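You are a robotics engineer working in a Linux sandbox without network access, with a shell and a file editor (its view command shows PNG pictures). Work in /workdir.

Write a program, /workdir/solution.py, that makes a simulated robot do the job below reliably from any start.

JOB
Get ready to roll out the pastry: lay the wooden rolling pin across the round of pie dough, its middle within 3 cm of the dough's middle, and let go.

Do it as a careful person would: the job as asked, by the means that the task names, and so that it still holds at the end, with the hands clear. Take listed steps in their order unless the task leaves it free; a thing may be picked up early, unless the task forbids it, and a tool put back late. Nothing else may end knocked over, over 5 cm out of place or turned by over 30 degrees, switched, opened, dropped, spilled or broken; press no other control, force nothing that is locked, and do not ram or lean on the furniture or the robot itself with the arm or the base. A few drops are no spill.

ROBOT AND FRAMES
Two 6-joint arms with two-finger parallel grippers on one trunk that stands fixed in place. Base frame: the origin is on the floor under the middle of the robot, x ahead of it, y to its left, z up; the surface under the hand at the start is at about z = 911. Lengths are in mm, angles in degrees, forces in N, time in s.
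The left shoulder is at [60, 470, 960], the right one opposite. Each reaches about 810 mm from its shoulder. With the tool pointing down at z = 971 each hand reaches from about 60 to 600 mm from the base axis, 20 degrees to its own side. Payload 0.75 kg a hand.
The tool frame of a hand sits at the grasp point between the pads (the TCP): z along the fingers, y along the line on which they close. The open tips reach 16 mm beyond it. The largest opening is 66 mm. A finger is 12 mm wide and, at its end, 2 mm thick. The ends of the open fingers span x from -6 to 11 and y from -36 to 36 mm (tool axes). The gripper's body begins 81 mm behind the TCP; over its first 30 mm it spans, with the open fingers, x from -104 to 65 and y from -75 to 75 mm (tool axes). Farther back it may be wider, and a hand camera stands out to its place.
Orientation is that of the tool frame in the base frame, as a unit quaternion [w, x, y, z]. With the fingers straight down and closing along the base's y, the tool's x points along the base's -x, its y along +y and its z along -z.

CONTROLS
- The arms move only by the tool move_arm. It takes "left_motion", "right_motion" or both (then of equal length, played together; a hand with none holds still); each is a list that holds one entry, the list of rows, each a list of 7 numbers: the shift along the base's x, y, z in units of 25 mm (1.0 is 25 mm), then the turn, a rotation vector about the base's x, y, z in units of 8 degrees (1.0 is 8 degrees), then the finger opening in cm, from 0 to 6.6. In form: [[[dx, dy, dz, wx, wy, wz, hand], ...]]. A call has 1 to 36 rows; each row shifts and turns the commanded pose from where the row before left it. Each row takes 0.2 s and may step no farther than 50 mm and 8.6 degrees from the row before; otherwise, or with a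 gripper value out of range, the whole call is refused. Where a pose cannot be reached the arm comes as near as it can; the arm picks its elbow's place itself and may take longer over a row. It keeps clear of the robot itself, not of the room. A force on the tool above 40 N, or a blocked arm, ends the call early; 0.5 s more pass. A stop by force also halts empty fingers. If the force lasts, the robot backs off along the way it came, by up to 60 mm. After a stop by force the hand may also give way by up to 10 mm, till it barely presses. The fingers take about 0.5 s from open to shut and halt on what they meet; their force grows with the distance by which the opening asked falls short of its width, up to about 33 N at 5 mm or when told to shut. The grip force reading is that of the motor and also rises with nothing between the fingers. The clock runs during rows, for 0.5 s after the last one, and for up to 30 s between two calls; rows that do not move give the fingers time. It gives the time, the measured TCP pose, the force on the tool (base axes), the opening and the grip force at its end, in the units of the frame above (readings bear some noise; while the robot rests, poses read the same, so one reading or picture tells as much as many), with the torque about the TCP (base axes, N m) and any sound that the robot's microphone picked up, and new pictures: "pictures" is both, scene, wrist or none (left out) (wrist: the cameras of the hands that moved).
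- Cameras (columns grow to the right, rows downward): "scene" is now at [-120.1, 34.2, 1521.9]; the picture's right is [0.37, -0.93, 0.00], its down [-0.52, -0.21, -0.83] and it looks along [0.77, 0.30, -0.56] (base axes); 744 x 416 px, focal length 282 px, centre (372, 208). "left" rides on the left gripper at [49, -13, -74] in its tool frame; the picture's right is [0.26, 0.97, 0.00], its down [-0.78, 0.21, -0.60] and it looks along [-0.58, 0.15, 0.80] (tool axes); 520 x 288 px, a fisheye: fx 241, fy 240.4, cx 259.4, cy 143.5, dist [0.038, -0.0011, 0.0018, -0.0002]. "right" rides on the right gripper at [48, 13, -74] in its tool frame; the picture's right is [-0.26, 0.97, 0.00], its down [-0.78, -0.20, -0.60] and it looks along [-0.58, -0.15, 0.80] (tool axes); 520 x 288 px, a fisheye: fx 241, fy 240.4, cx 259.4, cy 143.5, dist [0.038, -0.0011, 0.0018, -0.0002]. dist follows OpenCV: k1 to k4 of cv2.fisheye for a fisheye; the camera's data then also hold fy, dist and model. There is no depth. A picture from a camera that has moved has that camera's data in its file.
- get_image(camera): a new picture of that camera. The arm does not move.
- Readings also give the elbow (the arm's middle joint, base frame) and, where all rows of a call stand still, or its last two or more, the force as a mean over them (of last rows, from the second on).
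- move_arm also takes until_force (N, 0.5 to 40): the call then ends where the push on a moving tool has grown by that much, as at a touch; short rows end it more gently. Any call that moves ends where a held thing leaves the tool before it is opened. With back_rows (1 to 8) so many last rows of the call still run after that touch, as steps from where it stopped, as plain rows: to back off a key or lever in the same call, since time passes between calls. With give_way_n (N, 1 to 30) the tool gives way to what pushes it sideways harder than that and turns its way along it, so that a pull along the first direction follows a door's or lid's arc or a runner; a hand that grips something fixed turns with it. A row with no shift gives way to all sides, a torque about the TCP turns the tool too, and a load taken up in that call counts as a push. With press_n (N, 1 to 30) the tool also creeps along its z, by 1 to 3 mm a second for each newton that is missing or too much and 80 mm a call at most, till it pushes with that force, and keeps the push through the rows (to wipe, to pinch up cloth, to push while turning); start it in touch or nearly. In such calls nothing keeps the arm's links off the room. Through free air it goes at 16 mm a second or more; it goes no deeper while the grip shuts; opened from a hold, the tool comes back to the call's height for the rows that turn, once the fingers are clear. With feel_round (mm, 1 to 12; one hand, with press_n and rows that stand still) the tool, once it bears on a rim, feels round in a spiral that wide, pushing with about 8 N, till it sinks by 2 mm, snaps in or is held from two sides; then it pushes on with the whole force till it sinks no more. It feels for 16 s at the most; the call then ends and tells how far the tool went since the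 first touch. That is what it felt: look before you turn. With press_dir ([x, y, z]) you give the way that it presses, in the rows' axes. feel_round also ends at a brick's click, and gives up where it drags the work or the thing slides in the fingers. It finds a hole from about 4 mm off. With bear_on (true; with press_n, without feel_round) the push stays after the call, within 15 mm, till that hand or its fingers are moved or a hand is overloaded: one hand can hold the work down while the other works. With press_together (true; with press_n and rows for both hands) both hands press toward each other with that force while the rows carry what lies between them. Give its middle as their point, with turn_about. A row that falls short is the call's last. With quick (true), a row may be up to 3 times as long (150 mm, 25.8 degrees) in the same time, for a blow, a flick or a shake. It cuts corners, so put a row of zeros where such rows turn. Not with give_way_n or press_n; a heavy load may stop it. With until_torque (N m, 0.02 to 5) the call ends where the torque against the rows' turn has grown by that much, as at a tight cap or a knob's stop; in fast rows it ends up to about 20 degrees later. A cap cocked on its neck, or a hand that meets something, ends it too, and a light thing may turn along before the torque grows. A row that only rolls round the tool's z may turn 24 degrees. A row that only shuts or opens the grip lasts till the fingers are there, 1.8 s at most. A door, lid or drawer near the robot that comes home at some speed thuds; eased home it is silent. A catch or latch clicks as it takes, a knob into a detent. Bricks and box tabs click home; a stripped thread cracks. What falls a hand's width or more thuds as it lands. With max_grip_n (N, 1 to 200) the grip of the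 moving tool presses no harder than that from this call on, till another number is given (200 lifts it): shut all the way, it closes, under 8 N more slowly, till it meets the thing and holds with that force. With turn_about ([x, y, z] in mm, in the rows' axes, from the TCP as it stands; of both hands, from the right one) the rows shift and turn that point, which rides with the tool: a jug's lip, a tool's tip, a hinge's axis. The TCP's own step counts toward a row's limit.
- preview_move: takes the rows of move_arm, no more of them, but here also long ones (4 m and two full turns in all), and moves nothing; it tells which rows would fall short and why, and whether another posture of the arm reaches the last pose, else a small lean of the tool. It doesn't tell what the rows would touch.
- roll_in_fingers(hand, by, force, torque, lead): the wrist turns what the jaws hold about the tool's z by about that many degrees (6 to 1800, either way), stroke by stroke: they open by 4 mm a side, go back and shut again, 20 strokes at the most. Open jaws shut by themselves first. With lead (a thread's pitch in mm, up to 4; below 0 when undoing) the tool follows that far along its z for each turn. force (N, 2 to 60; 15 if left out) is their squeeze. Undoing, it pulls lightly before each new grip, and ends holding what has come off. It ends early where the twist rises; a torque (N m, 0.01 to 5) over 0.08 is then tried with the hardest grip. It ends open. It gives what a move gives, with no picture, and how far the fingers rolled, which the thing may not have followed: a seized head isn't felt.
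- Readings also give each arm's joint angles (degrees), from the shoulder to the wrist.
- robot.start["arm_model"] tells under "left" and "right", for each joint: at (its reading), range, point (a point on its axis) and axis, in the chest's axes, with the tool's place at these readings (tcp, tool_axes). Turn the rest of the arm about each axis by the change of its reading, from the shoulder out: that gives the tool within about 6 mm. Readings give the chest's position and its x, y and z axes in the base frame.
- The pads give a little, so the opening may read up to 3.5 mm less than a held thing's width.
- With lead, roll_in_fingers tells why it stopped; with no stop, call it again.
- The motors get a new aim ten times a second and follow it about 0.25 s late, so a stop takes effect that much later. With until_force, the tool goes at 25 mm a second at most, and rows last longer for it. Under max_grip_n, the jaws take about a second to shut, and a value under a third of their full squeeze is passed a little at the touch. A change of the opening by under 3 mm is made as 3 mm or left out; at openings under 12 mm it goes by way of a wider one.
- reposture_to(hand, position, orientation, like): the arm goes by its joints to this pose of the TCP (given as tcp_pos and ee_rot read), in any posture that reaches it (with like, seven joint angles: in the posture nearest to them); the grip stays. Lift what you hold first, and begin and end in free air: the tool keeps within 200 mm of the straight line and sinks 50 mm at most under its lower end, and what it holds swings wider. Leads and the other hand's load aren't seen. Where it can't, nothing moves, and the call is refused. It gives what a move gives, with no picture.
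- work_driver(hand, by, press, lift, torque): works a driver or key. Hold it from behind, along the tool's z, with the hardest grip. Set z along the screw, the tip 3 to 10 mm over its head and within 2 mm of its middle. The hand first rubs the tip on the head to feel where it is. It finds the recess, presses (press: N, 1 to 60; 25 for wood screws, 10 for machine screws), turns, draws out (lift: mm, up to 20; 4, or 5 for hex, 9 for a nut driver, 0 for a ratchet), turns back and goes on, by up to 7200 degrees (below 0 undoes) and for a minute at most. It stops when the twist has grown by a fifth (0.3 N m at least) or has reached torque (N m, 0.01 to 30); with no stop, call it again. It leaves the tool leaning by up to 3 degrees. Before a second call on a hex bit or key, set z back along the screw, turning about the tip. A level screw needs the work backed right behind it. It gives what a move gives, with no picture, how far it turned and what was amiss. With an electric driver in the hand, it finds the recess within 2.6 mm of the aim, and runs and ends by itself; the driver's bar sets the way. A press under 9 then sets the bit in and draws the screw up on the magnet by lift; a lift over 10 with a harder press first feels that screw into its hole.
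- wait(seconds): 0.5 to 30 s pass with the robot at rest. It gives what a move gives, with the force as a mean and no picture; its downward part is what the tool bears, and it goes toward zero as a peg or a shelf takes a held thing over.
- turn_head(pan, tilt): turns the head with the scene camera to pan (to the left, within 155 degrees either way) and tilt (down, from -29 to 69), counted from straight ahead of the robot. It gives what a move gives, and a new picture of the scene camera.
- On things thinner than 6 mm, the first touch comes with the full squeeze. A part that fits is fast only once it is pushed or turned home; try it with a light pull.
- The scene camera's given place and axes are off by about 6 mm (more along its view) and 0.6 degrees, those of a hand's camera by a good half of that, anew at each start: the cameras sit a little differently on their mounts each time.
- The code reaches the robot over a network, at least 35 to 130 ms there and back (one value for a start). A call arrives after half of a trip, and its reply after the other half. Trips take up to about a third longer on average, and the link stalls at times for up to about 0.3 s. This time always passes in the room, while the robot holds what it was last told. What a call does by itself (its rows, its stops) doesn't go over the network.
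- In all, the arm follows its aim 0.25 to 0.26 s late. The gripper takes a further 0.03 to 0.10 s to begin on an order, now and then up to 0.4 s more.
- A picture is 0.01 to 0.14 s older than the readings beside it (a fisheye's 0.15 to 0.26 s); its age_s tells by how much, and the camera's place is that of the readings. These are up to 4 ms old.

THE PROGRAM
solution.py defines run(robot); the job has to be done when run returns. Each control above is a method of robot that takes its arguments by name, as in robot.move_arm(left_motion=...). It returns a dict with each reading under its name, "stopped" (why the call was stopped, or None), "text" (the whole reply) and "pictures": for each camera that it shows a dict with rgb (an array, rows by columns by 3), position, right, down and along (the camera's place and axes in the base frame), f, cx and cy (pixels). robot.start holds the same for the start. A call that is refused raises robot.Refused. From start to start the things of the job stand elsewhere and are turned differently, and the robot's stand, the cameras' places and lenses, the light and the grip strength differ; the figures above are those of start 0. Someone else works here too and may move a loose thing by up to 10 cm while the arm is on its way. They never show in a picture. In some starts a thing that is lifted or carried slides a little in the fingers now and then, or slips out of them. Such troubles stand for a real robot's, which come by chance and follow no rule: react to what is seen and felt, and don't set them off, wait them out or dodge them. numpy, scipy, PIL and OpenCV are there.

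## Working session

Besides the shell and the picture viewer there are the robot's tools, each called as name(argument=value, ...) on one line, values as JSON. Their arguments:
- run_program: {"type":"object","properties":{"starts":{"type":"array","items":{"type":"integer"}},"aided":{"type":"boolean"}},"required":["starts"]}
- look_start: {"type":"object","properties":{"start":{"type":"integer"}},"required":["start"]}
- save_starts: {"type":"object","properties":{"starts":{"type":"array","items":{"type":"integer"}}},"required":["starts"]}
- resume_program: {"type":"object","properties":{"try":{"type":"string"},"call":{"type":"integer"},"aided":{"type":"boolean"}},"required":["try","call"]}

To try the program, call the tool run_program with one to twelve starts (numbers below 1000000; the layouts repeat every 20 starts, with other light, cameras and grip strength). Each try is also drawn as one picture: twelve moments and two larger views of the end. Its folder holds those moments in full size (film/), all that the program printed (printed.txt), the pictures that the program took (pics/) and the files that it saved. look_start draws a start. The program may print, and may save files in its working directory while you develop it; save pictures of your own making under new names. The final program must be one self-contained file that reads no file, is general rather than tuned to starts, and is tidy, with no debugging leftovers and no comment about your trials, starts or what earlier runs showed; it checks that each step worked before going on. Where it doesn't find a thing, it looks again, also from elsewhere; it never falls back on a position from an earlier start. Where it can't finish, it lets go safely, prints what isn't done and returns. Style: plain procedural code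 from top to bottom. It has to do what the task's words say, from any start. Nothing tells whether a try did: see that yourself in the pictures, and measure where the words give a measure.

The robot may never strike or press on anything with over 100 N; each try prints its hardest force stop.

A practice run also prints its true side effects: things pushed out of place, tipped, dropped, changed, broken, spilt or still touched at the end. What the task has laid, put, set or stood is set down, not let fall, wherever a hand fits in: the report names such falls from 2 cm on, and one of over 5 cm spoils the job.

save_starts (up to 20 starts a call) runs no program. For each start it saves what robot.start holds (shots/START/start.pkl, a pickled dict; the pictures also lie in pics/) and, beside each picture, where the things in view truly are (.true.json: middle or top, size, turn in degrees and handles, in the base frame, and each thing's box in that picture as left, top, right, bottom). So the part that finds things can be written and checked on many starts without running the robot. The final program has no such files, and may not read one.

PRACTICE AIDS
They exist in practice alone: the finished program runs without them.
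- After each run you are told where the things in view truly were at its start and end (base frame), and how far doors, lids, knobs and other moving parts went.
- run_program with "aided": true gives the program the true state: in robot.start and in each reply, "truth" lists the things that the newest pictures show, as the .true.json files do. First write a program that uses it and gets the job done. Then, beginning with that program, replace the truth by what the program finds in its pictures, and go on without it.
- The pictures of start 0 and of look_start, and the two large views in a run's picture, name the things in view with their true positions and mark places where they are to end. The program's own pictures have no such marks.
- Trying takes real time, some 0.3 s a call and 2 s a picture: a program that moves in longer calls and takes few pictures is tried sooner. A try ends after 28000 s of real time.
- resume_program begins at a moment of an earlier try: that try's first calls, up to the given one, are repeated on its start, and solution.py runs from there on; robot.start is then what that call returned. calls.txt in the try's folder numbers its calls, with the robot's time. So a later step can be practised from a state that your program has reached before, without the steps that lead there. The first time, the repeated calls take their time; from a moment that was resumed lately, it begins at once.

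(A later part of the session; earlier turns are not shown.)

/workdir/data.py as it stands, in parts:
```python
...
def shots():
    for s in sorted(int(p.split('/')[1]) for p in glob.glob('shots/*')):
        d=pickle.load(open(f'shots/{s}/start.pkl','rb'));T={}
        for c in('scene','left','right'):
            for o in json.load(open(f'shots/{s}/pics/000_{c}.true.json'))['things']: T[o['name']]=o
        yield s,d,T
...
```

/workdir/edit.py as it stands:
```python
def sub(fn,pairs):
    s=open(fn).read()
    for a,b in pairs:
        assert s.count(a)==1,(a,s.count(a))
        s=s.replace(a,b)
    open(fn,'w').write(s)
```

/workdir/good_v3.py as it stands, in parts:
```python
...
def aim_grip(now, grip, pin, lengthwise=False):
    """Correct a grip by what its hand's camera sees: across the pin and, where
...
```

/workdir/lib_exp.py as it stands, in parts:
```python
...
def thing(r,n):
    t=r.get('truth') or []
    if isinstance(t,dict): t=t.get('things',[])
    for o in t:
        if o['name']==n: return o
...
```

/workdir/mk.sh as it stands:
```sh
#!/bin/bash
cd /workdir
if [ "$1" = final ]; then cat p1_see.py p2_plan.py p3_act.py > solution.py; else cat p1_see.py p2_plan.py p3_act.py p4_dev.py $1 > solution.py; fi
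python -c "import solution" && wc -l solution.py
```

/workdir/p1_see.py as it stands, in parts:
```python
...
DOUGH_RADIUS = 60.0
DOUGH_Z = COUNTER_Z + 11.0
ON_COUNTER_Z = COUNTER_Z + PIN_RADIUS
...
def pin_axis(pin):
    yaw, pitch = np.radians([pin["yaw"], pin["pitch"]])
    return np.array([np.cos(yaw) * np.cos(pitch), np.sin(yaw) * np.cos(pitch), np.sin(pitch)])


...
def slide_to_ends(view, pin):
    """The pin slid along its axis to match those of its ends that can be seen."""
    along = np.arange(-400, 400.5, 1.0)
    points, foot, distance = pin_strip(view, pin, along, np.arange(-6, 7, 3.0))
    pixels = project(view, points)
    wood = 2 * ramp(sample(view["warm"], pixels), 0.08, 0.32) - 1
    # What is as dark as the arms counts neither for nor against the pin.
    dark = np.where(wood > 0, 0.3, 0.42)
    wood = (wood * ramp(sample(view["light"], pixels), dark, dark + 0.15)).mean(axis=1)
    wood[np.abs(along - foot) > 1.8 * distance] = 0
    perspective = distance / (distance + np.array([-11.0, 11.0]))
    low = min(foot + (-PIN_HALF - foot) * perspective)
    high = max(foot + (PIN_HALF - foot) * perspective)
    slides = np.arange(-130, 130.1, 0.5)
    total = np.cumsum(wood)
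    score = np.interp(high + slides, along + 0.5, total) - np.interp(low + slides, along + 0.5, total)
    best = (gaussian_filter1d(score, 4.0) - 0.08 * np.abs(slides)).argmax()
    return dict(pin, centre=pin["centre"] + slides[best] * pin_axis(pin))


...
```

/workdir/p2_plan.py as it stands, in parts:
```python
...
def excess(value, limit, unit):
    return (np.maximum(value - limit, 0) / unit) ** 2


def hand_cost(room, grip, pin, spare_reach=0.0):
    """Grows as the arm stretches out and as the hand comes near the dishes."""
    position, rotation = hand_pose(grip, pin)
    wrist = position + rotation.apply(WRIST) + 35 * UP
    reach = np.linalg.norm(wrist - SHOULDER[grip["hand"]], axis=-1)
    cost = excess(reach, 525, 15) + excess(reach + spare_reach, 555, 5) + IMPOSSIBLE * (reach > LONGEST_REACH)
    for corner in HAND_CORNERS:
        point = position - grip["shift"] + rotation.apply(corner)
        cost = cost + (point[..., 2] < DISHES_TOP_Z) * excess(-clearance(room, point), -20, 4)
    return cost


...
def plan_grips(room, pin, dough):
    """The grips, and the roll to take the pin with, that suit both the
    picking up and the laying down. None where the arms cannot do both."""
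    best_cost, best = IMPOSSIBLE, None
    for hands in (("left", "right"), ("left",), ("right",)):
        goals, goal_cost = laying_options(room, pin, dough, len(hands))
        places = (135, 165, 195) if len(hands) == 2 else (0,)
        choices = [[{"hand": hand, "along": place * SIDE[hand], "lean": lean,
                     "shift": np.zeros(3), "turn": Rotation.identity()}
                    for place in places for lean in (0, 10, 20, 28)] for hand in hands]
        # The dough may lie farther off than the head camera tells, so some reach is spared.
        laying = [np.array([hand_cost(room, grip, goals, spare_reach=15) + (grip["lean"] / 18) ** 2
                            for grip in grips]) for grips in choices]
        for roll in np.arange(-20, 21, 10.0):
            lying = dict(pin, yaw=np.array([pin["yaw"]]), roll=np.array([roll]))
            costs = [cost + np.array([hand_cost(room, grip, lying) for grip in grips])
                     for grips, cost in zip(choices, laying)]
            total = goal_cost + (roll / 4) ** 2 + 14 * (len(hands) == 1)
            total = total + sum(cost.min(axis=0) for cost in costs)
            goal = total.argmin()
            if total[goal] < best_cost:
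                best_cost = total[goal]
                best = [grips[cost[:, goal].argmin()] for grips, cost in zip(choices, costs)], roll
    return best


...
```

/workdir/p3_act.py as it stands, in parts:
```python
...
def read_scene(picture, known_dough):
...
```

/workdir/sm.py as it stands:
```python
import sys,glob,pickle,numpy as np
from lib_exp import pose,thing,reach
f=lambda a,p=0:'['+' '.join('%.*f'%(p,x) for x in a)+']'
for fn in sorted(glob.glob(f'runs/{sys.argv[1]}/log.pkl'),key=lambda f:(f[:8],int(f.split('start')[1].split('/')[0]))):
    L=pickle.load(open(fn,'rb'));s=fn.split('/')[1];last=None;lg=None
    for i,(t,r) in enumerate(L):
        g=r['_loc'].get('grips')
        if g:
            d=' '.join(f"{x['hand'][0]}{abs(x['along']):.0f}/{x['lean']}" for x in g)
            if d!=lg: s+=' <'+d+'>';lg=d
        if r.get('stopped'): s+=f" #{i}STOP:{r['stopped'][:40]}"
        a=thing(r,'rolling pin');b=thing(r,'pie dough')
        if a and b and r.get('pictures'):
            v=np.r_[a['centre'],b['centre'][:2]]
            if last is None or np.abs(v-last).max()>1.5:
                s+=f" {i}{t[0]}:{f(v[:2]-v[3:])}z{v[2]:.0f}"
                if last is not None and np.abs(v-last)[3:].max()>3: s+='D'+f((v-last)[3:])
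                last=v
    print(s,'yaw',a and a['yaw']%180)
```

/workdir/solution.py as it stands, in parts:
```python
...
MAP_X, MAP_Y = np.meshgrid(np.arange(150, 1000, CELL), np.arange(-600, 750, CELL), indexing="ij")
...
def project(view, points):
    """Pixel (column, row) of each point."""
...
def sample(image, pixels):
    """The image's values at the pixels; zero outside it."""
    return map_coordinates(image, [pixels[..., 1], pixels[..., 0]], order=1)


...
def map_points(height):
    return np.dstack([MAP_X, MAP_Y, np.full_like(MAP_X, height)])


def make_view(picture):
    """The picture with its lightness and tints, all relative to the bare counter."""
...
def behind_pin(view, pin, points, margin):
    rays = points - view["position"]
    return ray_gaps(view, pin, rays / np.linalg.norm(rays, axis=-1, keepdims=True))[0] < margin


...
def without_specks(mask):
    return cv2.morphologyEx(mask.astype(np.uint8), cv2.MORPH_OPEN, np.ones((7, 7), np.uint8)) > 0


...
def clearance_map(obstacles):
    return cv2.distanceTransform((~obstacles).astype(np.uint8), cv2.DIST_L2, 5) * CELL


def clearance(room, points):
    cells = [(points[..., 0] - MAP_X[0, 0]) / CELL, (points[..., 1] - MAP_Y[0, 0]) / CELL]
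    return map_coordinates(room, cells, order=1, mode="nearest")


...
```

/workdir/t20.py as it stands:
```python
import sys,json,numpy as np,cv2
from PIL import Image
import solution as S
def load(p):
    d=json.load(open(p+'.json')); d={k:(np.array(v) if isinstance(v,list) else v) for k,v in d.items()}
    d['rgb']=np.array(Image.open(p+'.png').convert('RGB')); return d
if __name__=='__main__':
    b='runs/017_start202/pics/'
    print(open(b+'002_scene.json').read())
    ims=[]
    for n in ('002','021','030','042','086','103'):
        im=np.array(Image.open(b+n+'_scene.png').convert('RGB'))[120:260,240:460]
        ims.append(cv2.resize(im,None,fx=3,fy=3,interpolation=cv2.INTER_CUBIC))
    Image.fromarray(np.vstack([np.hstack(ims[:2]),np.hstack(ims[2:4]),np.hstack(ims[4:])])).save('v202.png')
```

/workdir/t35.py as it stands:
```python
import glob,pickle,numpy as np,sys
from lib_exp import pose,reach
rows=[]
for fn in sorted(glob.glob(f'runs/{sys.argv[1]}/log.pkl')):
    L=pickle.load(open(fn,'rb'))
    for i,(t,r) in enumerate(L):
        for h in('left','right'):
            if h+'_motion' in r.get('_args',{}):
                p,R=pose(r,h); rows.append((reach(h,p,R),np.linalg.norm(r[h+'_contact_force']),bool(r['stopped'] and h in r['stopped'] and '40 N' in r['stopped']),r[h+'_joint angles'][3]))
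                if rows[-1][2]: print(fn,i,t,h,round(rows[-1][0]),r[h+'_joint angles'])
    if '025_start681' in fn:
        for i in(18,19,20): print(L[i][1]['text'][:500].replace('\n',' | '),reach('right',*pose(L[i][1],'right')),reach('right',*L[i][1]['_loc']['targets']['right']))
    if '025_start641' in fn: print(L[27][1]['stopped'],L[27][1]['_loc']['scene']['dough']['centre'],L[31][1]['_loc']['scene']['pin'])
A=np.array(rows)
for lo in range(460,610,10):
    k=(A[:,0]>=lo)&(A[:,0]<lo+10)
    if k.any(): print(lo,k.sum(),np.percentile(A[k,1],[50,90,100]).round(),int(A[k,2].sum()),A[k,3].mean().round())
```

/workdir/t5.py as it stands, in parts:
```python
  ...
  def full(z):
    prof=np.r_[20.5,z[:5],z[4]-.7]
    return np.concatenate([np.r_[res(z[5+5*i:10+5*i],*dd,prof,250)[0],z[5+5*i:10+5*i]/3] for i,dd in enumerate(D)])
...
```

```bash
cd /workdir && cat > t40.py <<'EOF'
from t20 import *
import pickle
from solution import *
R=pickle.load(open('hob.pkl','rb'))
def rules(light,other):
    d=other&(light<0.4)&(MAP_X>300)
    yield 'old',without_specks(d)
    lv=np.median(light[d&(light>0)])
    for a in(0.08,0.12):
        m=other&(light<lv+a)&(MAP_X>300)
        yield f'+{a}',without_specks(m)
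res={}
for k,pic,pin,d,g,dt in R:
  v=make_view(pic); e=d['centre'][:2]-dt
  for h in (912,930,950):
    points=map_points(h); light=gaussian_filter(sample(v['light'],project(v,points)),1.5)
    other=~behind_pin(v,pin,points,10)
    for n,m in rules(light,other):
        room=clearance_map(m&(MAP_Y<g[1]+260))
        P=np.c_[g[0]+e[0]+np.arange(-200,161,20.),np.full(19,g[1]+176+e[1]+40)]
        res.setdefault((n,h),[]).append(40-clearance(room,P))
K=np.array([r[0]%20 for r in R])
for n,a in sorted(res.items()):
    a=np.array(a); print(n,'mean %.1f between %.1f within %.1f'%(a.mean(),a.mean(1).std(),a.std(1).mean()),np.percentile(a,[0,1,5,50,95,99,100]).round(),np.median(a,0).round()[::2], 'L1',a[K==1][:,14].round())
EOF
python t40.py
```

```text
('+0.08', 912) mean -26.7 between 5.8 within 6.2 [-54. -44. -40. -27. -12.  -8.  -4.] [-16. -18. -24. -26. -28. -29. -30. -32. -33. -36.] L1 [-42. -32. -17. -17. -14. -26. -40.  -7. -40. -37.]
('+0.08', 930) mean -19.8 between 6.2 within 6.1 [-50. -37. -33. -21.  -3.   0.   5.] [ -8. -13. -18. -19. -21. -23. -23. -26. -27. -29.] L1 [-31. -24.  -7.  -7.  -2. -22. -30.   0. -30. -30.]
('+0.08', 950) mean -12.9 between 7.0 within 7.4 [-66. -39. -29. -14.   7.  12.  14.] [ -1.  -9. -10. -12. -13. -15. -16. -17. -19. -32.] L1 [-20. -14.   3.   1.   8. -11. -18.  -1. -17. -19.]
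('+0.12', 912) mean -23.4 between 6.2 within 6.1 [-46. -42. -38. -23. -10.  -4.  -0.] [-15. -16. -20. -20. -22. -25. -28. -30. -31. -33.] L1 [-40. -32. -14. -17. -12. -12. -22.  -7. -23. -37.]
('+0.12', 930) mean -16.6 between 6.8 within 6.1 [-40. -34. -31. -18.  -0.   4.   7.] [ -8. -10. -12. -14. -16. -19. -22. -23. -25. -27.] L1 [-30. -22.  -4.  -7.  -2.  -2. -15.   3. -20. -27.]
('+0.12', 950) mean -9.6 between 7.7 within 7.4 [-42. -35. -26. -11.  10.  14.  17.] [ -0.  -4.  -5.  -7. -10. -13. -14. -16. -17. -30.] L1 [-17. -12.   8.   6.  10.  -4. -16.  16. -15. -17.]
('old', 912) mean -19.3 between 7.4 within 5.9 [-44. -41. -36. -18.  -4.   3.   4.] [-14. -15. -16. -17. -17. -20. -22. -26. -29. -30.] L1 [-37. -30. -14. -17. -12. -10. -26.  -4. -24.  -4.]
('old', 930) mean -12.5 between 7.7 within 6.3 [-36. -33. -29. -12.   4.  10.  14.] [ -7.  -8.  -9.  -9. -10. -11. -18. -20. -23. -25.] L1 [-28. -22.  -4.  -7.  -2.   0. -29.   6. -23.   3.]
('old', 950) mean -5.7 between 8.3 within 7.9 [-36. -32. -24.  -6.  14.  20.  24.] [  1.  -0.  -0.  -0.  -2.  -8. -11. -13. -14. -27.] L1 [-17. -11.   8.   5.  10.  10. -17.  16. -15.   8.]
```

```bash
cd /workdir && python - <<'EOF'
from edit import sub
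sub('p2_plan.py',[
('excess(reach + spare_reach, 555, 5)','excess(reach + spare_reach, 555, 3)'),
('spare_reach=15','spare_reach=8'),
])
EOF
./mk.sh final; awk 'length>110' solution.py
python t32.py '02[234]*' 017_start201 018_start214 018_start218 | sed 's/free\[[^]]*\]//; s/minroll.*//' | grep -E '^( 1| 7| 8| 9|12|14|18|19) '; ./mk.sh
```

```text
770 solution.py
 1     201 [667.5 -55. ] | l195/20 r195/10 r0 y103 r-50 off[0. 8.] free8 reach[521, 554] pathmax[521, 554]  
 1     601 [657.5 -57.5] | l195/10 r195/10 r0 y108 r-50 off[-6.  6.] free11 reach[536, 559] pathmax[536, 559]  
 1     621 [682.5 -57.5] | l195/28 r195/10 r0 y99 r-50 off[0. 0.] free23 reach[531, 553] pathmax[531, 553]  
 1     641 [635.  -42.5] | l195/10 r195/0 r0 y112 r-50 off[0. 8.] free14 reach[515, 560] pathmax[515, 560]  
 1     661 [665. -45.] | l195/20 r195/10 r0 y103 r-50 off[0. 0.] free25 reach[518, 552] pathmax[518, 552]  
 1     681 [672.5 -52.5] | l195/20 r195/10 r0 y104 r-50 off[0. 0.] free14 reach[526, 564] pathmax[526, 564]  
 1    5401 [665. -55.] | l195/20 r195/10 r0 y104 r-50 off[0. 8.] free7 reach[518, 558] pathmax[518, 558]  
 1    5401 [665. -55.] | l195/20 r195/10 r0 y104 r-50 off[0. 8.] free7 reach[518, 558] pathmax[518, 558]  
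 7   11407 [600.  117.5] | l135/0 r195/28 r0 y48 r-50 off[0. 0.] free35 reach[554, 542] pathmax[554, 542]  
 8   12408 [587.5 180. ] | l0/28 r0 y120 r-15 off[0. 0.] free47 reach[534] pathmax[534]  
 9   13409 [570.  95.] | l135/0 r195/20 r0 y55 r-45 off[0. 0.] free41 reach[530, 520] pathmax[530, 520]  
12   48312 [527.5 175. ] | l135/0 r195/28 r0 y52 r-30 off[0. 0.] free37 reach[525, 552] pathmax[525, 552]  
14     214 [655.  -52.5] | l195/10 r195/10 r0 y99 r-50 off[0. 0.] free45 reach[539, 530] pathmax[539, 530]  
14     614 [667.5 -60. ] | l195/20 r195/10 r0 y99 r-50 off[0. 0.] free34 reach[533, 537] pathmax[533, 537]  
14  123314 [652.5 -52.5] | l195/10 r195/0 r0 y98 r-50 off[0. 0.] free47 reach[538, 531] pathmax[538, 531]  
18     218 [567.5  15. ] | l135/0 r195/28 r0 y51 r-50 off[0. 0.] free28 reach[554, 432] pathmax[554, 526]  
18     618 [547.5  17.5] | l135/0 r195/20 r0 y44 r-50 off[0. 0.] free42 reach[555, 477] pathmax[555, 539]  
18  731318 [557.5  12.5] | l135/0 r195/20 r0 y49 r-50 off[0. 0.] free31 reach[553, 461] pathmax[553, 542]  
19  968319 [637.5 165. ] | l135/0 r195/28 r0 y75 r-50 off[0. 0.] free48 reach[504, 555] pathmax[504, 555]  
801 solution.py
```

run_program(starts=[681,641,618,601,619,607], aided=true)

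```text
start 681: the program ran to its end; ended at 60 s after 36 calls; force stops 0; side effects: none; picture: runs/026_start681/film.png
truly, at the start (base frame, mm): rolling pin middle [391.0, -6.0, 931.0], turned -90.0 degrees; pie dough middle [669.0, -50.0, 918.0]; front left hob knob middle [388.0, -528.0, 924.0], turned to 0.0 degrees (shut 0.0, open 180.0); baking unit top drawer middle [481.0, 140.0, 744.0], slid to 0.0 (shut 0.0, open 420.0); oven mode dial middle [224.0, -462.0, 817.0], turned to 0.0 degrees (shut 0.0, open 270.0)
truly, at the end (base frame, mm): rolling pin middle [677.0, -54.0, 944.0], turned -74.0 degrees; pie dough middle [669.0, -50.0, 918.0]; front left hob knob middle [388.0, -528.0, 924.0], turned to 0.0 degrees (shut 0.0, open 180.0); back left hob knob middle [388.0, -618.0, 924.0], turned to 0.0 degrees (shut 0.0, open 180.0); back right hob knob middle [388.0, -708.0, 924.0], turned to 0.0 degrees (shut 0.0, open 180.0); oven mode dial middle [224.0, -462.0, 817.0], turned to 0.0 degrees (shut 0.0, open 270.0); cherry pie middle [575.0, 470.0, 939.0], turned -90.0 degrees; white pie dish middle [575.0, 470.0, 932.0], turned -90.0 degrees; hob grate middle [624.0, -484.0, 931.0], turned -90.0 degrees; front right hob knob middle [388.0, -798.0, 924.0], turned to 0.0 degrees (shut 0.0, open 180.0); pastry strip middle [476.0, 797.0, 916.0]
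truly, parts that move: front left hob knob turns from 0 (shut) to 180 (open) degrees: 0 at the start, 0 to 0 on the way, 0 at the end; baking unit top drawer slides from 0 (shut) to 420 (open) mm: 0 at the start, 0 to 0 on the way, 0 at the end; oven mode dial turns from 0 (shut) to 270 (open) degrees: 0 at the start, 0 to 0 on the way, 0 at the end; back left hob knob turns from 0 (shut) to 180 (open) degrees: 0 at the start, 0 to 0 on the way, 0 at the end; back right hob knob turns from 0 (shut) to 180 (open) degrees: 0 at the start, 0 to 0 on the way, 0 at the end; front right hob knob turns from 0 (shut) to 180 (open) degrees: 0 at the start, 0 to 0 on the way, 0 at the end; baking unit middle drawer slides from 0 (shut) to 420 (open) mm: 0 at the start, 0 to 0 on the way, 0 at the end
The pin lies across the dough, 10 mm from its middle.

start 641: the program ran to its end; ended at 63 s after 37 calls; force stops 0; side effects: none; picture: runs/026_start641/film.png
truly, at the start (base frame, mm): rolling pin middle [391.0, -6.0, 931.0], turned -90.0 degrees; pie dough middle [669.0, -50.0, 918.0]; baking unit top drawer middle [481.0, 140.0, 744.0], slid to 0.0 (shut 0.0, open 420.0); oven mode dial middle [224.0, -462.0, 817.0], turned to 0.0 degrees (shut 0.0, open 270.0)
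truly, at the end (base frame, mm): rolling pin middle [658.0, -39.0, 944.0], turned -75.0 degrees; pie dough middle [669.0, -50.0, 918.0]; front left hob knob middle [388.0, -528.0, 924.0], turned to 0.0 degrees (shut 0.0, open 180.0); back left hob knob middle [388.0, -618.0, 924.0], turned to 0.0 degrees (shut 0.0, open 180.0); back right hob knob middle [388.0, -708.0, 924.0], turned to 0.0 degrees (shut 0.0, open 180.0); cherry pie middle [575.0, 470.0, 939.0], turned -90.0 degrees; oven mode dial middle [224.0, -462.0, 817.0], turned to 0.0 degrees (shut 0.0, open 270.0); white pie dish middle [575.0, 470.0, 932.0], turned -90.0 degrees; hob grate middle [624.0, -484.0, 931.0], turned -90.0 degrees; front right hob knob middle [388.0, -798.0, 924.0], turned to 0.0 degrees (shut 0.0, open 180.0)
truly, parts that move: baking unit top drawer slides from 0 (shut) to 420 (open) mm: 0 at the start, 0 to 0 on the way, 0 at the end; oven mode dial turns from 0 (shut) to 270 (open) degrees: 0 at the start, 0 to 0 on the way, 0 at the end; front left hob knob turns from 0 (shut) to 180 (open) degrees: 0 at the start, 0 to 0 on the way, 0 at the end; back left hob knob turns from 0 (shut) to 180 (open) degrees: 0 at the start, 0 to 0 on the way, 0 at the end; back right hob knob turns from 0 (shut) to 180 (open) degrees: 0 at the start, 0 to 0 on the way, 0 at the end; front right hob knob turns from 0 (shut) to 180 (open) degrees: 0 at the start, 0 to 0 on the way, 0 at the end; baking unit middle drawer slides from 0 (shut) to 420 (open) mm: 0 at the start, 0 to 0 on the way, 0 at the end
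The pin lies across the dough, 8 mm from its middle.

start 618: the program ran to its end; ended at 65 s after 37 calls; force stops 0; side effects: none; picture: runs/026_start618/film.png
truly, at the start (base frame, mm): rolling pin middle [394.0, 172.0, 931.0], turned -90.0 degrees; pie dough middle [565.0, 20.0, 918.0]; cherry pie middle [431.0, 570.0, 939.0], turned -90.0 degrees; white pie dish middle [431.0, 570.0, 932.0], turned -90.0 degrees; oven mode dial middle [274.0, -362.0, 817.0], turned to 0.0 degrees (shut 0.0, open 270.0)
truly, at the end (base frame, mm): rolling pin middle [554.0, 19.0, 944.0], turned -133.0 degrees; pie dough middle [565.0, 20.0, 918.0]; front left hob knob middle [438.0, -428.0, 924.0], turned to 0.0 degrees (shut 0.0, open 180.0); back left hob knob middle [438.0, -518.0, 924.0], turned to 0.0 degrees (shut 0.0, open 180.0); cherry pie middle [431.0, 570.0, 939.0], turned -90.0 degrees; white pie dish middle [431.0, 570.0, 932.0], turned -90.0 degrees; back right hob knob middle [438.0, -608.0, 924.0], turned to 0.0 degrees (shut 0.0, open 180.0); front right hob knob middle [438.0, -698.0, 924.0], turned to 0.0 degrees (shut 0.0, open 180.0); oven mode dial middle [274.0, -362.0, 817.0], turned to 0.0 degrees (shut 0.0, open 270.0); oven temperature dial middle [274.0, -702.0, 817.0], turned to 0.0 degrees (shut 0.0, open 260.0)
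truly, parts that move: oven mode dial turns from 0 (shut) to 270 (open) degrees: 0 at the start, 0 to 0 on the way, 0 at the end; front left hob knob turns from 0 (shut) to 180 (open) degrees: 0 at the start, 0 to 0 on the way, 0 at the end; back left hob knob turns from 0 (shut) to 180 (open) degrees: 0 at the start, 0 to 0 on the way, 0 at the end; back right hob knob turns from 0 (shut) to 180 (open) degrees: 0 at the start, 0 to 0 on the way, 0 at the end; front right hob knob turns from 0 (shut) to 180 (open) degrees: 0 at the start, 0 to 0 on the way, 0 at the end; oven temperature dial turns from 0 (shut) to 260 (open) degrees: 0 at the start, 0 to 0 on the way, 0 at the end; baking unit top drawer slides from 0 (shut) to 420 (open) mm: 0 at the start, 0 to 0 on the way, 0 at the end
The pin lies across the dough, 4 mm from its middle.

start 601: the program ran to its end; ended at 63 s after 36 calls; force stops 0; side effects: none; picture: runs/026_start601/film.png
truly, at the start (base frame, mm): rolling pin middle [391.0, -6.0, 931.0], turned -90.0 degrees; pie dough middle [669.0, -50.0, 918.0]; baking unit top drawer middle [481.0, 140.0, 744.0], slid to 0.0 (shut 0.0, open 420.0)
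truly, at the end (base frame, mm): rolling pin middle [662.0, -43.0, 944.0], turned -78.0 degrees; pie dough middle [669.0, -50.0, 918.0]; front left hob knob middle [388.0, -528.0, 924.0], turned to 0.0 degrees (shut 0.0, open 180.0); back left hob knob middle [388.0, -618.0, 924.0], turned to 0.0 degrees (shut 0.0, open 180.0); back right hob knob middle [388.0, -708.0, 924.0], turned to 0.0 degrees (shut 0.0, open 180.0); cherry pie middle [575.0, 470.0, 939.0], turned -90.0 degrees; white pie dish middle [575.0, 470.0, 932.0], turned -90.0 degrees; oven mode dial middle [224.0, -462.0, 817.0], turned to 0.0 degrees (shut 0.0, open 270.0); hob grate middle [624.0, -484.0, 931.0], turned -90.0 degrees; front right hob knob middle [388.0, -798.0, 924.0], turned to 0.0 degrees (shut 0.0, open 180.0)
truly, parts that move: baking unit top drawer slides from 0 (shut) to 420 (open) mm: 0 at the start, 0 to 0 on the way, 0 at the end; front left hob knob turns from 0 (shut) to 180 (open) degrees: 0 at the start, 0 to 0 on the way, 0 at the end; back left hob knob turns from 0 (shut) to 180 (open) degrees: 0 at the start, 0 to 0 on the way, 0 at the end; back right hob knob turns from 0 (shut) to 180 (open) degrees: 0 at the start, 0 to 0 on the way, 0 at the end; oven mode dial turns from 0 (shut) to 270 (open) degrees: 0 at the start, 0 to 0 on the way, 0 at the end; front right hob knob turns from 0 (shut) to 180 (open) degrees: 0 at the start, 0 to 0 on the way, 0 at the end; baking unit middle drawer slides from 0 (shut) to 420 (open) mm: 0 at the start, 0 to 0 on the way, 0 at the end
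The pin lies across the dough, 4 mm from its middle.

start 619: the program ran to its end; ended at 61 s after 35 calls; force stops 0; side effects: none; picture: runs/026_start619/film.png
truly, at the start (base frame, mm): rolling pin middle [299.0, 59.0, 931.0], turned -90.0 degrees; pie dough middle [635.0, 166.0, 918.0]; cherry pie middle [435.0, 561.0, 939.0], turned -90.0 degrees; white pie dish middle [435.0, 561.0, 932.0], turned -90.0 degrees; baking unit top drawer middle [481.0, 190.0, 744.0], slid to 0.0 (shut 0.0, open 420.0)
truly, at the end (base frame, mm): rolling pin middle [647.0, 165.0, 944.0], turned -107.0 degrees; pie dough middle [635.0, 166.0, 918.0]; front left hob knob middle [388.0, -478.0, 924.0], turned to 0.0 degrees (shut 0.0, open 180.0); cherry pie middle [435.0, 561.0, 939.0], turned -90.0 degrees; back left hob knob middle [388.0, -568.0, 924.0], turned to 0.0 degrees (shut 0.0, open 180.0); white pie dish middle [435.0, 561.0, 932.0], turned -90.0 degrees; back right hob knob middle [388.0, -658.0, 924.0], turned to 0.0 degrees (shut 0.0, open 180.0); oven mode dial middle [224.0, -412.0, 817.0], turned to 0.0 degrees (shut 0.0, open 270.0); front right hob knob middle [388.0, -748.0, 924.0], turned to 0.0 degrees (shut 0.0, open 180.0); hob grate middle [623.0, -434.0, 931.0], turned -90.0 degrees; flour bowl middle [680.0, 521.0, 944.0], turned -90.0 degrees
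truly, parts that move: baking unit top drawer slides from 0 (shut) to 420 (open) mm: 0 at the start, 0 to 0 on the way, 0 at the end; front left hob knob turns from 0 (shut) to 180 (open) degrees: 0 at the start, 0 to 0 on the way, 0 at the end; back left hob knob turns from 0 (shut) to 180 (open) degrees: 0 at the start, 0 to 0 on the way, 0 at the end; back right hob knob turns from 0 (shut) to 180 (open) degrees: 0 at the start, 0 to 0 on the way, 0 at the end; oven mode dial turns from 0 (shut) to 270 (open) degrees: 0 at the start, 0 to 0 on the way, 0 at the end; front right hob knob turns from 0 (shut) to 180 (open) degrees: 0 at the start, 0 to 0 on the way, 0 at the end
The pin lies across the dough, 13 mm from its middle.

start 607: the program ran to its end; ended at 60 s after 35 calls; force stops 0; side effects: none; picture: runs/026_start607/film.png
truly, at the start (base frame, mm): rolling pin middle [300.0, 161.0, 931.0], turned -90.0 degrees; pie dough middle [599.0, 116.0, 918.0]; front left hob knob middle [388.0, -328.0, 924.0], turned to 0.0 degrees (shut 0.0, open 180.0); oven mode dial middle [224.0, -262.0, 817.0], turned to 0.0 degrees (shut 0.0, open 270.0); back left hob knob middle [388.0, -418.0, 924.0], turned to 0.0 degrees (shut 0.0, open 180.0); cherry pie middle [435.0, 631.0, 939.0], turned -90.0 degrees; white pie dish middle [435.0, 631.0, 932.0], turned -90.0 degrees; hob grate middle [623.0, -284.0, 931.0], turned -90.0 degrees
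truly, at the end (base frame, mm): rolling pin middle [592.0, 112.0, 945.0], turned -131.0 degrees; pie dough middle [599.0, 116.0, 918.0]; back right hob knob middle [388.0, -508.0, 924.0], turned to 0.0 degrees (shut 0.0, open 180.0); back left hob knob middle [388.0, -418.0, 924.0], turned to 0.0 degrees (shut 0.0, open 180.0); front right hob knob middle [388.0, -598.0, 924.0], turned to 0.0 degrees (shut 0.0, open 180.0); front left hob knob middle [388.0, -328.0, 924.0], turned to 0.0 degrees (shut 0.0, open 180.0); cherry pie middle [435.0, 631.0, 939.0], turned -90.0 degrees; white pie dish middle [435.0, 631.0, 932.0], turned -90.0 degrees; oven temperature dial middle [224.0, -602.0, 817.0], turned to 0.0 degrees (shut 0.0, open 260.0); oven mode dial middle [224.0, -262.0, 817.0], turned to 0.0 degrees (shut 0.0, open 270.0); hob grate middle [623.0, -642.0, 931.0], turned -90.0 degrees; hob grate middle [623.0, -284.0, 931.0], turned -90.0 degrees
truly, parts that move: front left hob knob turns from 0 (shut) to 180 (open) degrees: 0 at the start, 0 to 0 on the way, 0 at the end; oven mode dial turns from 0 (shut) to 270 (open) degrees: 0 at the start, 0 to 0 on the way, 0 at the end; back left hob knob turns from 0 (shut) to 180 (open) degrees: 0 at the start, 0 to 0 on the way, 0 at the end; back right hob knob turns from 0 (shut) to 180 (open) degrees: 0 at the start, 0 to 0 on the way, 0 at the end; front right hob knob turns from 0 (shut) to 180 (open) degrees: 0 at the start, 0 to 0 on the way, 0 at the end; oven temperature dial turns from 0 (shut) to 260 (open) degrees: 0 at the start, 0 to 0 on the way, 0 at the end; baking unit top drawer slides from 0 (shut) to 420 (open) mm: 0 at the start, 0 to 0 on the way, 0 at the end
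The pin lies across the dough, 3 mm from its middle.
```

```bash
cd /workdir && python sm.py '026*' | cut -c1-220; python t35.py '026*' | tail -8; cat > t34.py <<'EOF'
from t20 import *
import glob,pickle
from lib_exp import thing
from multiprocessing import Pool
def one(a):
    fn,z=a; S.DOUGH_Z=S.COUNTER_Z+z
    L=pickle.load(open(fn,'rb'))
    sv=[r for t,r in L if t.endswith('survey') and r.get('pictures',{}).get('scene') is not None and r.get('truth')]
    if len(sv)<2: return []
    sc=S.read_scene(sv[0]['pictures']['scene'],None); out=[]
    for r in sv[1:]:
        sc=S.read_scene(r['pictures']['scene'],sc['dough']) or sc
        a,b=thing(r,'rolling pin'),thing(r,'pie dough')
        if a and b and a['centre'][2]>938:
            t=np.array(a['centre'][:2])-b['centre'][:2]; m=(sc['pin']['centre']-sc['dough']['centre'])[:2]
            out.append((fn[5:-8],t,m-t))
    return out
if __name__=='__main__':
  for z in (11,8):
    R=sum(Pool().map(one,[(f,z) for f in sorted(glob.glob('runs/0*/log.pkl'))]),[])
    E=np.array([r[2] for r in R]); print(z,len(E),E.mean(0),E.std(0),np.percentile(np.linalg.norm(E,axis=1),[50,90,97,100]))
    for r in R:
        if np.linalg.norm(r[2])>6.5: print(r)
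EOF
python t34.py
```

```text
026_start601 0s:[-278 44]z931 <l195/10 r195/10> 15l:[-278 45]z971 24l:[-9 8]z970 28l:[-7 7]z944 yaw 102.0
026_start607 0s:[-299 45]z931 <l135/0 r195/28> 14l:[-299 45]z972 23l:[-9 -3]z968 27l:[-6 -4]z945 yaw 49.0
026_start618 0s:[-171 152]z931 <l135/0 r195/20> 15l:[-171 152]z974 24l:[-14 -2]z977 29l:[-11 -1]z944 yaw 47.0
026_start619 0s:[-336 -107]z931 <l135/0 r195/28> 14l:[-337 -107]z971 23l:[9 -1]z971 27l:[12 -1]z944 yaw 73.0
026_start641 0s:[-278 44]z931 <l195/10 r195/0> 15l:[-277 44]z967 25l:[-13 11]z969 29l:[-10 10]z946 30l:[-11 11]z944 yaw 105.0
026_start681 0s:[-278 44]z931 <l195/20 r195/10> 14l:[-278 44]z973 23l:[6 -3]z969 27l:[8 -4]z945 yaw 106.0
490 20 [15. 22. 23.] 0 81.0
500 5 [19. 23. 23.] 0 79.0
510 10 [21. 23. 25.] 0 75.0
520 29 [11. 24. 26.] 0 71.0
530 15 [24. 25. 27.] 0 67.0
540 39 [12. 28. 31.] 0 63.0
550 32 [ 9. 26. 28.] 0 59.0
560 1 [31. 31. 31.] 0 54.0
11 63 [ 2.7 -0.7] [2.7 3. ] [ 3.7  7.8  9.5 10. ]
('016_start63', array([4., 2.]), array([9.3, 1.8]))
('016_start65', array([-2.,  1.]), array([ 6.5, -1.6]))
('016_start66', array([-26.,  30.]), array([ -0.2, -10. ]))
('016_start66', array([3., 8.]), array([-2.3, -8. ]))
('016_start68', array([-24.,  31.]), array([-3.9, -8.4]))
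('018_start222', array([8., 1.]), array([6.7, 0.9]))
('018_start227', array([-3.,  2.]), array([ 6.4, -1.2]))
('020_start60', array([ -8., -11.]), array([4.6, 4.6]))
('025_start618', array([-9., -6.]), array([8.1, 2. ]))
('025_start641', array([-24.,  15.]), array([ 1.6, -7.8]))
('026_start601', array([-7.,  7.]), array([ 3.3, -5.7]))
('026_start618', array([-11.,  -1.]), array([7.2, 1.2]))
('026_start641', array([-11.,  11.]), array([ 3.1, -9.4]))
8 63 [-0.9 -1.2] [2.6 2.9] [ 2.8  6.8  9.5 10.6]
('014_start51', array([7., 8.]), array([-7. ,  2.7]))
('016_start63', array([4., 2.]), array([6.8, 1.8]))
('016_start66', array([-26.,  30.]), array([ -2.7, -10. ]))
('016_start66', array([3., 8.]), array([-4.8, -8. ]))
('016_start68', array([-24.,  31.]), array([-6.4, -8.4]))
('025_start641', array([-24.,  15.]), array([-0.9, -7.8]))
('026_start641', array([-11.,  11.]), array([ 0.6, -9.4]))
```

```bash
cd /workdir && python tr.py 026_start681 20 36 | cut -c1-200; python tr.py 026_start619 20 36 | cut -c1-200
```

```text
   GRIPS l s195 l20 sh[-4 0 2] tu[-0 0 -0] r s-195 l10 sh[1 -0 3] tu[0 1 1]
20 32.3 lay_pin/carry_pin/carry_to/mov |l [515 195 975] e[-0 1 -1] F[-10 10 -2] o36 |r [625 -173 973] e[0 1 -3] F[-20 -7 -3] o36
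21 33.9 lay_pin/carry_pin/carry_to/mov |l [571 163 975] e[0 -0 -0] F[-13 11 -2] o36 |r [681 -204 974] e[2 1 -2] F[-23 -7 -4] o36
22 35.2 lay_pin/carry_pin/carry_to/mov |l [619 132 974] e[1 -0 -2] F[-16 14 -2] o36 |r [721 -238 976] e[2 -1 -0] F[-29 -8 -7] o36
23  lay_pin/carry_pin/head_view PIN[675 -53 969] y107 t52 D[669 -50]
24 39.2 lay_pin/set_down/hold_still |l [622 131 960] F[5 -3 4] o36 |r [723 -239 952] F[4 2 5] o36
25 42.8 lay_pin/set_down/hold_still |l [622 131 954] F[5 -5 6] o36 |r [723 -239 946] F[7 2 5] o36
26 46.4 lay_pin/set_down/hold_still |l [622 131 954] F[3 -3 5] o36 |r [723 -239 946] F[5 2 6] o36
27  lay_pin/head_view PIN[677 -54 945] y107 t54 D[669 -50]
28 48.5 let_go/hold_still |l [622 131 955] F[4 -2 1] o52 |r [722 -240 945] F[-7 -3 -1] o52 PIN[677 -54 944] y107 t54 D[669 -50]
29 49.2 let_go/move |l [620 131 954] e[-2 0 -15] F[-12 10 -3] o52 |r [722 -241 947] e[0 -1 -12] F[-18 -6 -4] o52
30 50.5 let_go/move |l [614 132 956] e[3 -1 -10] F[19 -15 -3] o52 |r [714 -244 943] e[1 1 -13] F[28 8 -2] o52
31 51.5 let_go/move |l [600 135 979] e[1 -0 1] F[18 -15 -3] o52 |r [703 -250 971] e[2 1 2] F[23 8 -2] o52
32 52.8 let_go/move |l [582 136 995] e[-1 -2 0] F[15 -13 -4] o52 |r [687 -258 986] e[0 -0 -0] F[25 7 0] o52
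33 54.4 let_go/move |l [569 142 1062] e[3 1 -4] F[-1 2 -10] o52 |r [675 -265 1054] e[2 -1 -5] F[3 1 -7] o52
34 58.1 survey/settle/move |l [300 471 1181] e[0 1 23] F[2 -0 -9] o66 |r [303 -471 1188] e[3 -1 30] F[0 0 -9] o66
35 58.8 survey/settle/move |l [299 472 1164] e[-1 2 6] F[12 -0 11] o66 |r [299 -471 1164] e[-1 -1 6] F[10 1 11] o66
36 59.9 survey PIN[677 -54 944] y106 t54 D[669 -50]
   GRIPS l s135 l0 sh[-3 0 5] tu[0 -1 0] r s-195 l28 sh[-3 0 3] tu[-1 0 -1]
20 33.4 lay_pin/carry_pin/carry_to/mov |l [548 262 975] e[2 0 -3] F[-14 4 -4] o39 |r [486 -63 977] e[1 1 -0] F[-11 -11 -2] o36
21 35.0 lay_pin/carry_pin/carry_to/mov |l [617 280 976] e[1 1 -2] F[-18 6 -4] o39 |r [543 -44 976] e[2 -0 -1] F[-14 -17 -4] o36
22 36.5 lay_pin/carry_pin/carry_to/mov |l [672 291 974] e[1 -1 -4] F[-21 5 -4] o39 |r [587 -30 976] e[1 -0 -0] F[-15 -19 -3] o36
23  lay_pin/carry_pin/head_view PIN[644 165 971] y73 t48 D[635 166]
24 40.6 lay_pin/set_down/hold_still |l [677 290 958] F[4 -1 5] o39 |r [588 -29 963] F[2 4 5] o36
25 44.1 lay_pin/set_down/hold_still |l [676 291 948] F[5 -3 5] o39 |r [588 -29 954] F[4 4 5] o36
26 47.7 lay_pin/set_down/hold_still |l [677 291 946] F[2 -1 5] o39 |r [588 -29 953] F[-0 0 5] o36
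27  lay_pin/head_view PIN[647 165 944] y73 t49 D[635 166]
28 50.2 let_go/hold_still |l [677 291 946] F[-3 0 -2] o52 |r [589 -30 953] F[3 3 1] o52 PIN[647 165 944] y73 t49 D[635 166]
29 51.0 let_go/move |l [674 292 943] e[-3 0 -17] F[-11 3 -5] o52 |r [587 -29 954] e[-2 0 -13] F[-13 -14 -3] o52
30 52.0 let_go/move |l [669 292 950] e[3 -2 -8] F[21 -7 -2] o52 |r [580 -33 947] e[2 1 -17] F[18 20 -3] o52
31 53.4 let_go/move |l [656 299 971] e[1 1 1] F[22 -5 -1] o52 |r [567 -37 977] e[1 1 2] F[16 16 -3] o52
32 54.3 let_go/move |l [642 302 992] e[2 -1 4] F[19 -5 -2] o52 |r [550 -40 994] e[0 3 2] F[16 17 -3] o52
33 55.9 let_go/move |l [623 306 1055] e[-2 -1 -5] F[1 0 -8] o52 |r [534 -50 1056] e[-0 -1 -6] F[1 0 -9] o52
34 59.5 survey/settle/move |l [305 469 1180] e[5 -1 22] F[1 -0 -9] o66 |r [301 -470 1185] e[1 -0 27] F[1 1 -8] o66
35 60.6 survey PIN[647 165 944] y73 t49 D[635 166]
```

```bash
cd /workdir && python - <<'EOF'
from edit import sub
sub('p1_see.py',[
('''    """The pin slid along its axis to match those of its ends that can be seen."""
''','''    """The pin slid along its axis to match those of its ends that can be seen.
    It may look a little longer or shorter than it is."""
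'''),
('''    slides = np.arange(-130, 130.1, 0.5)
    total = np.cumsum(wood)
    score = np.interp(high + slides, along + 0.5, total) - np.interp(low + slides, along + 0.5, total)
    best = (gaussian_filter1d(score, 4.0) - 0.08 * np.abs(slides)).argmax()
''','''    slides, stretches = np.arange(-130, 130.1, 0.5), np.arange(-10, 11.0)[:, None]
    total = np.cumsum(wood)
    score = (np.interp(high + slides + stretches, along + 0.5, total)
             - np.interp(low + slides - stretches, along + 0.5, total))
    score = gaussian_filter1d(score, 4.0) - 0.08 * np.abs(slides) - 0.25 * np.abs(stretches)
    best = score.max(axis=0).argmax()
'''),
])
EOF
./mk.sh final; sed -i 's/for z in (11,8)/for z in (9,)/' t34.py; python t34.py
```

```text
773 solution.py
9 63 [-0.2 -0.7] [2.6 2.5] [3.  5.2 7.3 9.3]
('016_start63', array([4., 2.]), array([6.8, 1.8]))
('016_start66', array([-26.,  30.]), array([-2.7, -8.5]))
('016_start66', array([3., 8.]), array([-4.8, -4.5]))
('016_start68', array([-24.,  31.]), array([-6.1, -7. ]))
```

```bash
cd /workdir && sed -i 's/^DOUGH_Z = COUNTER_Z + 11.0/DOUGH_Z = COUNTER_Z + 9.0/' p1_see.py && ./mk.sh final && cat > t41.py <<'EOF'
from t20 import *
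import good_v3 as O
import glob,pickle,copy
from lib_exp import thing
from multiprocessing import Pool
def one(fn):
    L=pickle.load(open(fn,'rb'));out=[];first=True
    for i,(t,r) in enumerate(L):
        loc=r.get('_loc',{})
        if t.endswith('survey'): first=True
        if 'reach_for_pin' in t and r.get('pictures') and len(loc.get('grips',[]))==1 and first and 'turn' in loc['grips'][0]:
            first=False;res=[]
            for M in(O,S):
                g=copy.deepcopy(loc['grips'][0]); M.aim_grip(r,g,loc['pin'],True); res.append(round(g['shift']@S.pin_axis(loc['pin']),1))
            out.append((fn[5:-8],i,res[1]-res[0]))
    return out
def two(a):
    k,pic,pin,d,g,dt=a
    sc=S.read_scene(pic,None)
    return k%20,(d['centre']-pin['centre'])[:2],(sc['dough']['centre']-sc['pin']['centre'])[:2],dt
if __name__=='__main__':
    print([(a,round(float(c),1)) for a,b,c in sum(Pool().map(one,sorted(glob.glob('runs/0[12]*/log.pkl'))),[])])
    from data import shots
    P={s%20:np.array(T['rolling pin']['centre'][:2]) for s,d,T in shots() if 'rolling pin' in T}
    R=Pool().map(two,pickle.load(open('hob.pkl','rb')))
    for j in(1,2):
        E=np.array([r[j]-(r[3]-P[r[0]]) for r in R]); print(len(E),E.mean(0),E.std(0),np.abs(E).max(0))
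EOF
python t41.py
```

```text
773 solution.py
[('015_start47', 0.0), ('016_start62', 0.0), ('016_start62', 0.0), ('016_start65', 0.0), ('016_start65', 0.0), ('016_start68', 0.0), ('018_start202', 0.0), ('018_start202', 0.0), ('018_start222', 0.0), ('018_start225', 0.0), ('018_start231', 0.0), ('019_start202', 0.0), ('019_start202', 0.0), ('019_start65', 0.0), ('019_start68', 0.0), ('020_start202', 0.0), ('020_start49', 0.0), ('020_start51', 0.0)]
86 [-1.4  0.4] [3.7 2.4] [11.2  8. ]
86 [1.  0.8] [3.7 2.1] [8.8 5.5]
```

```bash
cd /workdir && cp solution.py good_v5.py && ./mk.sh
```

```text
804 solution.py
```

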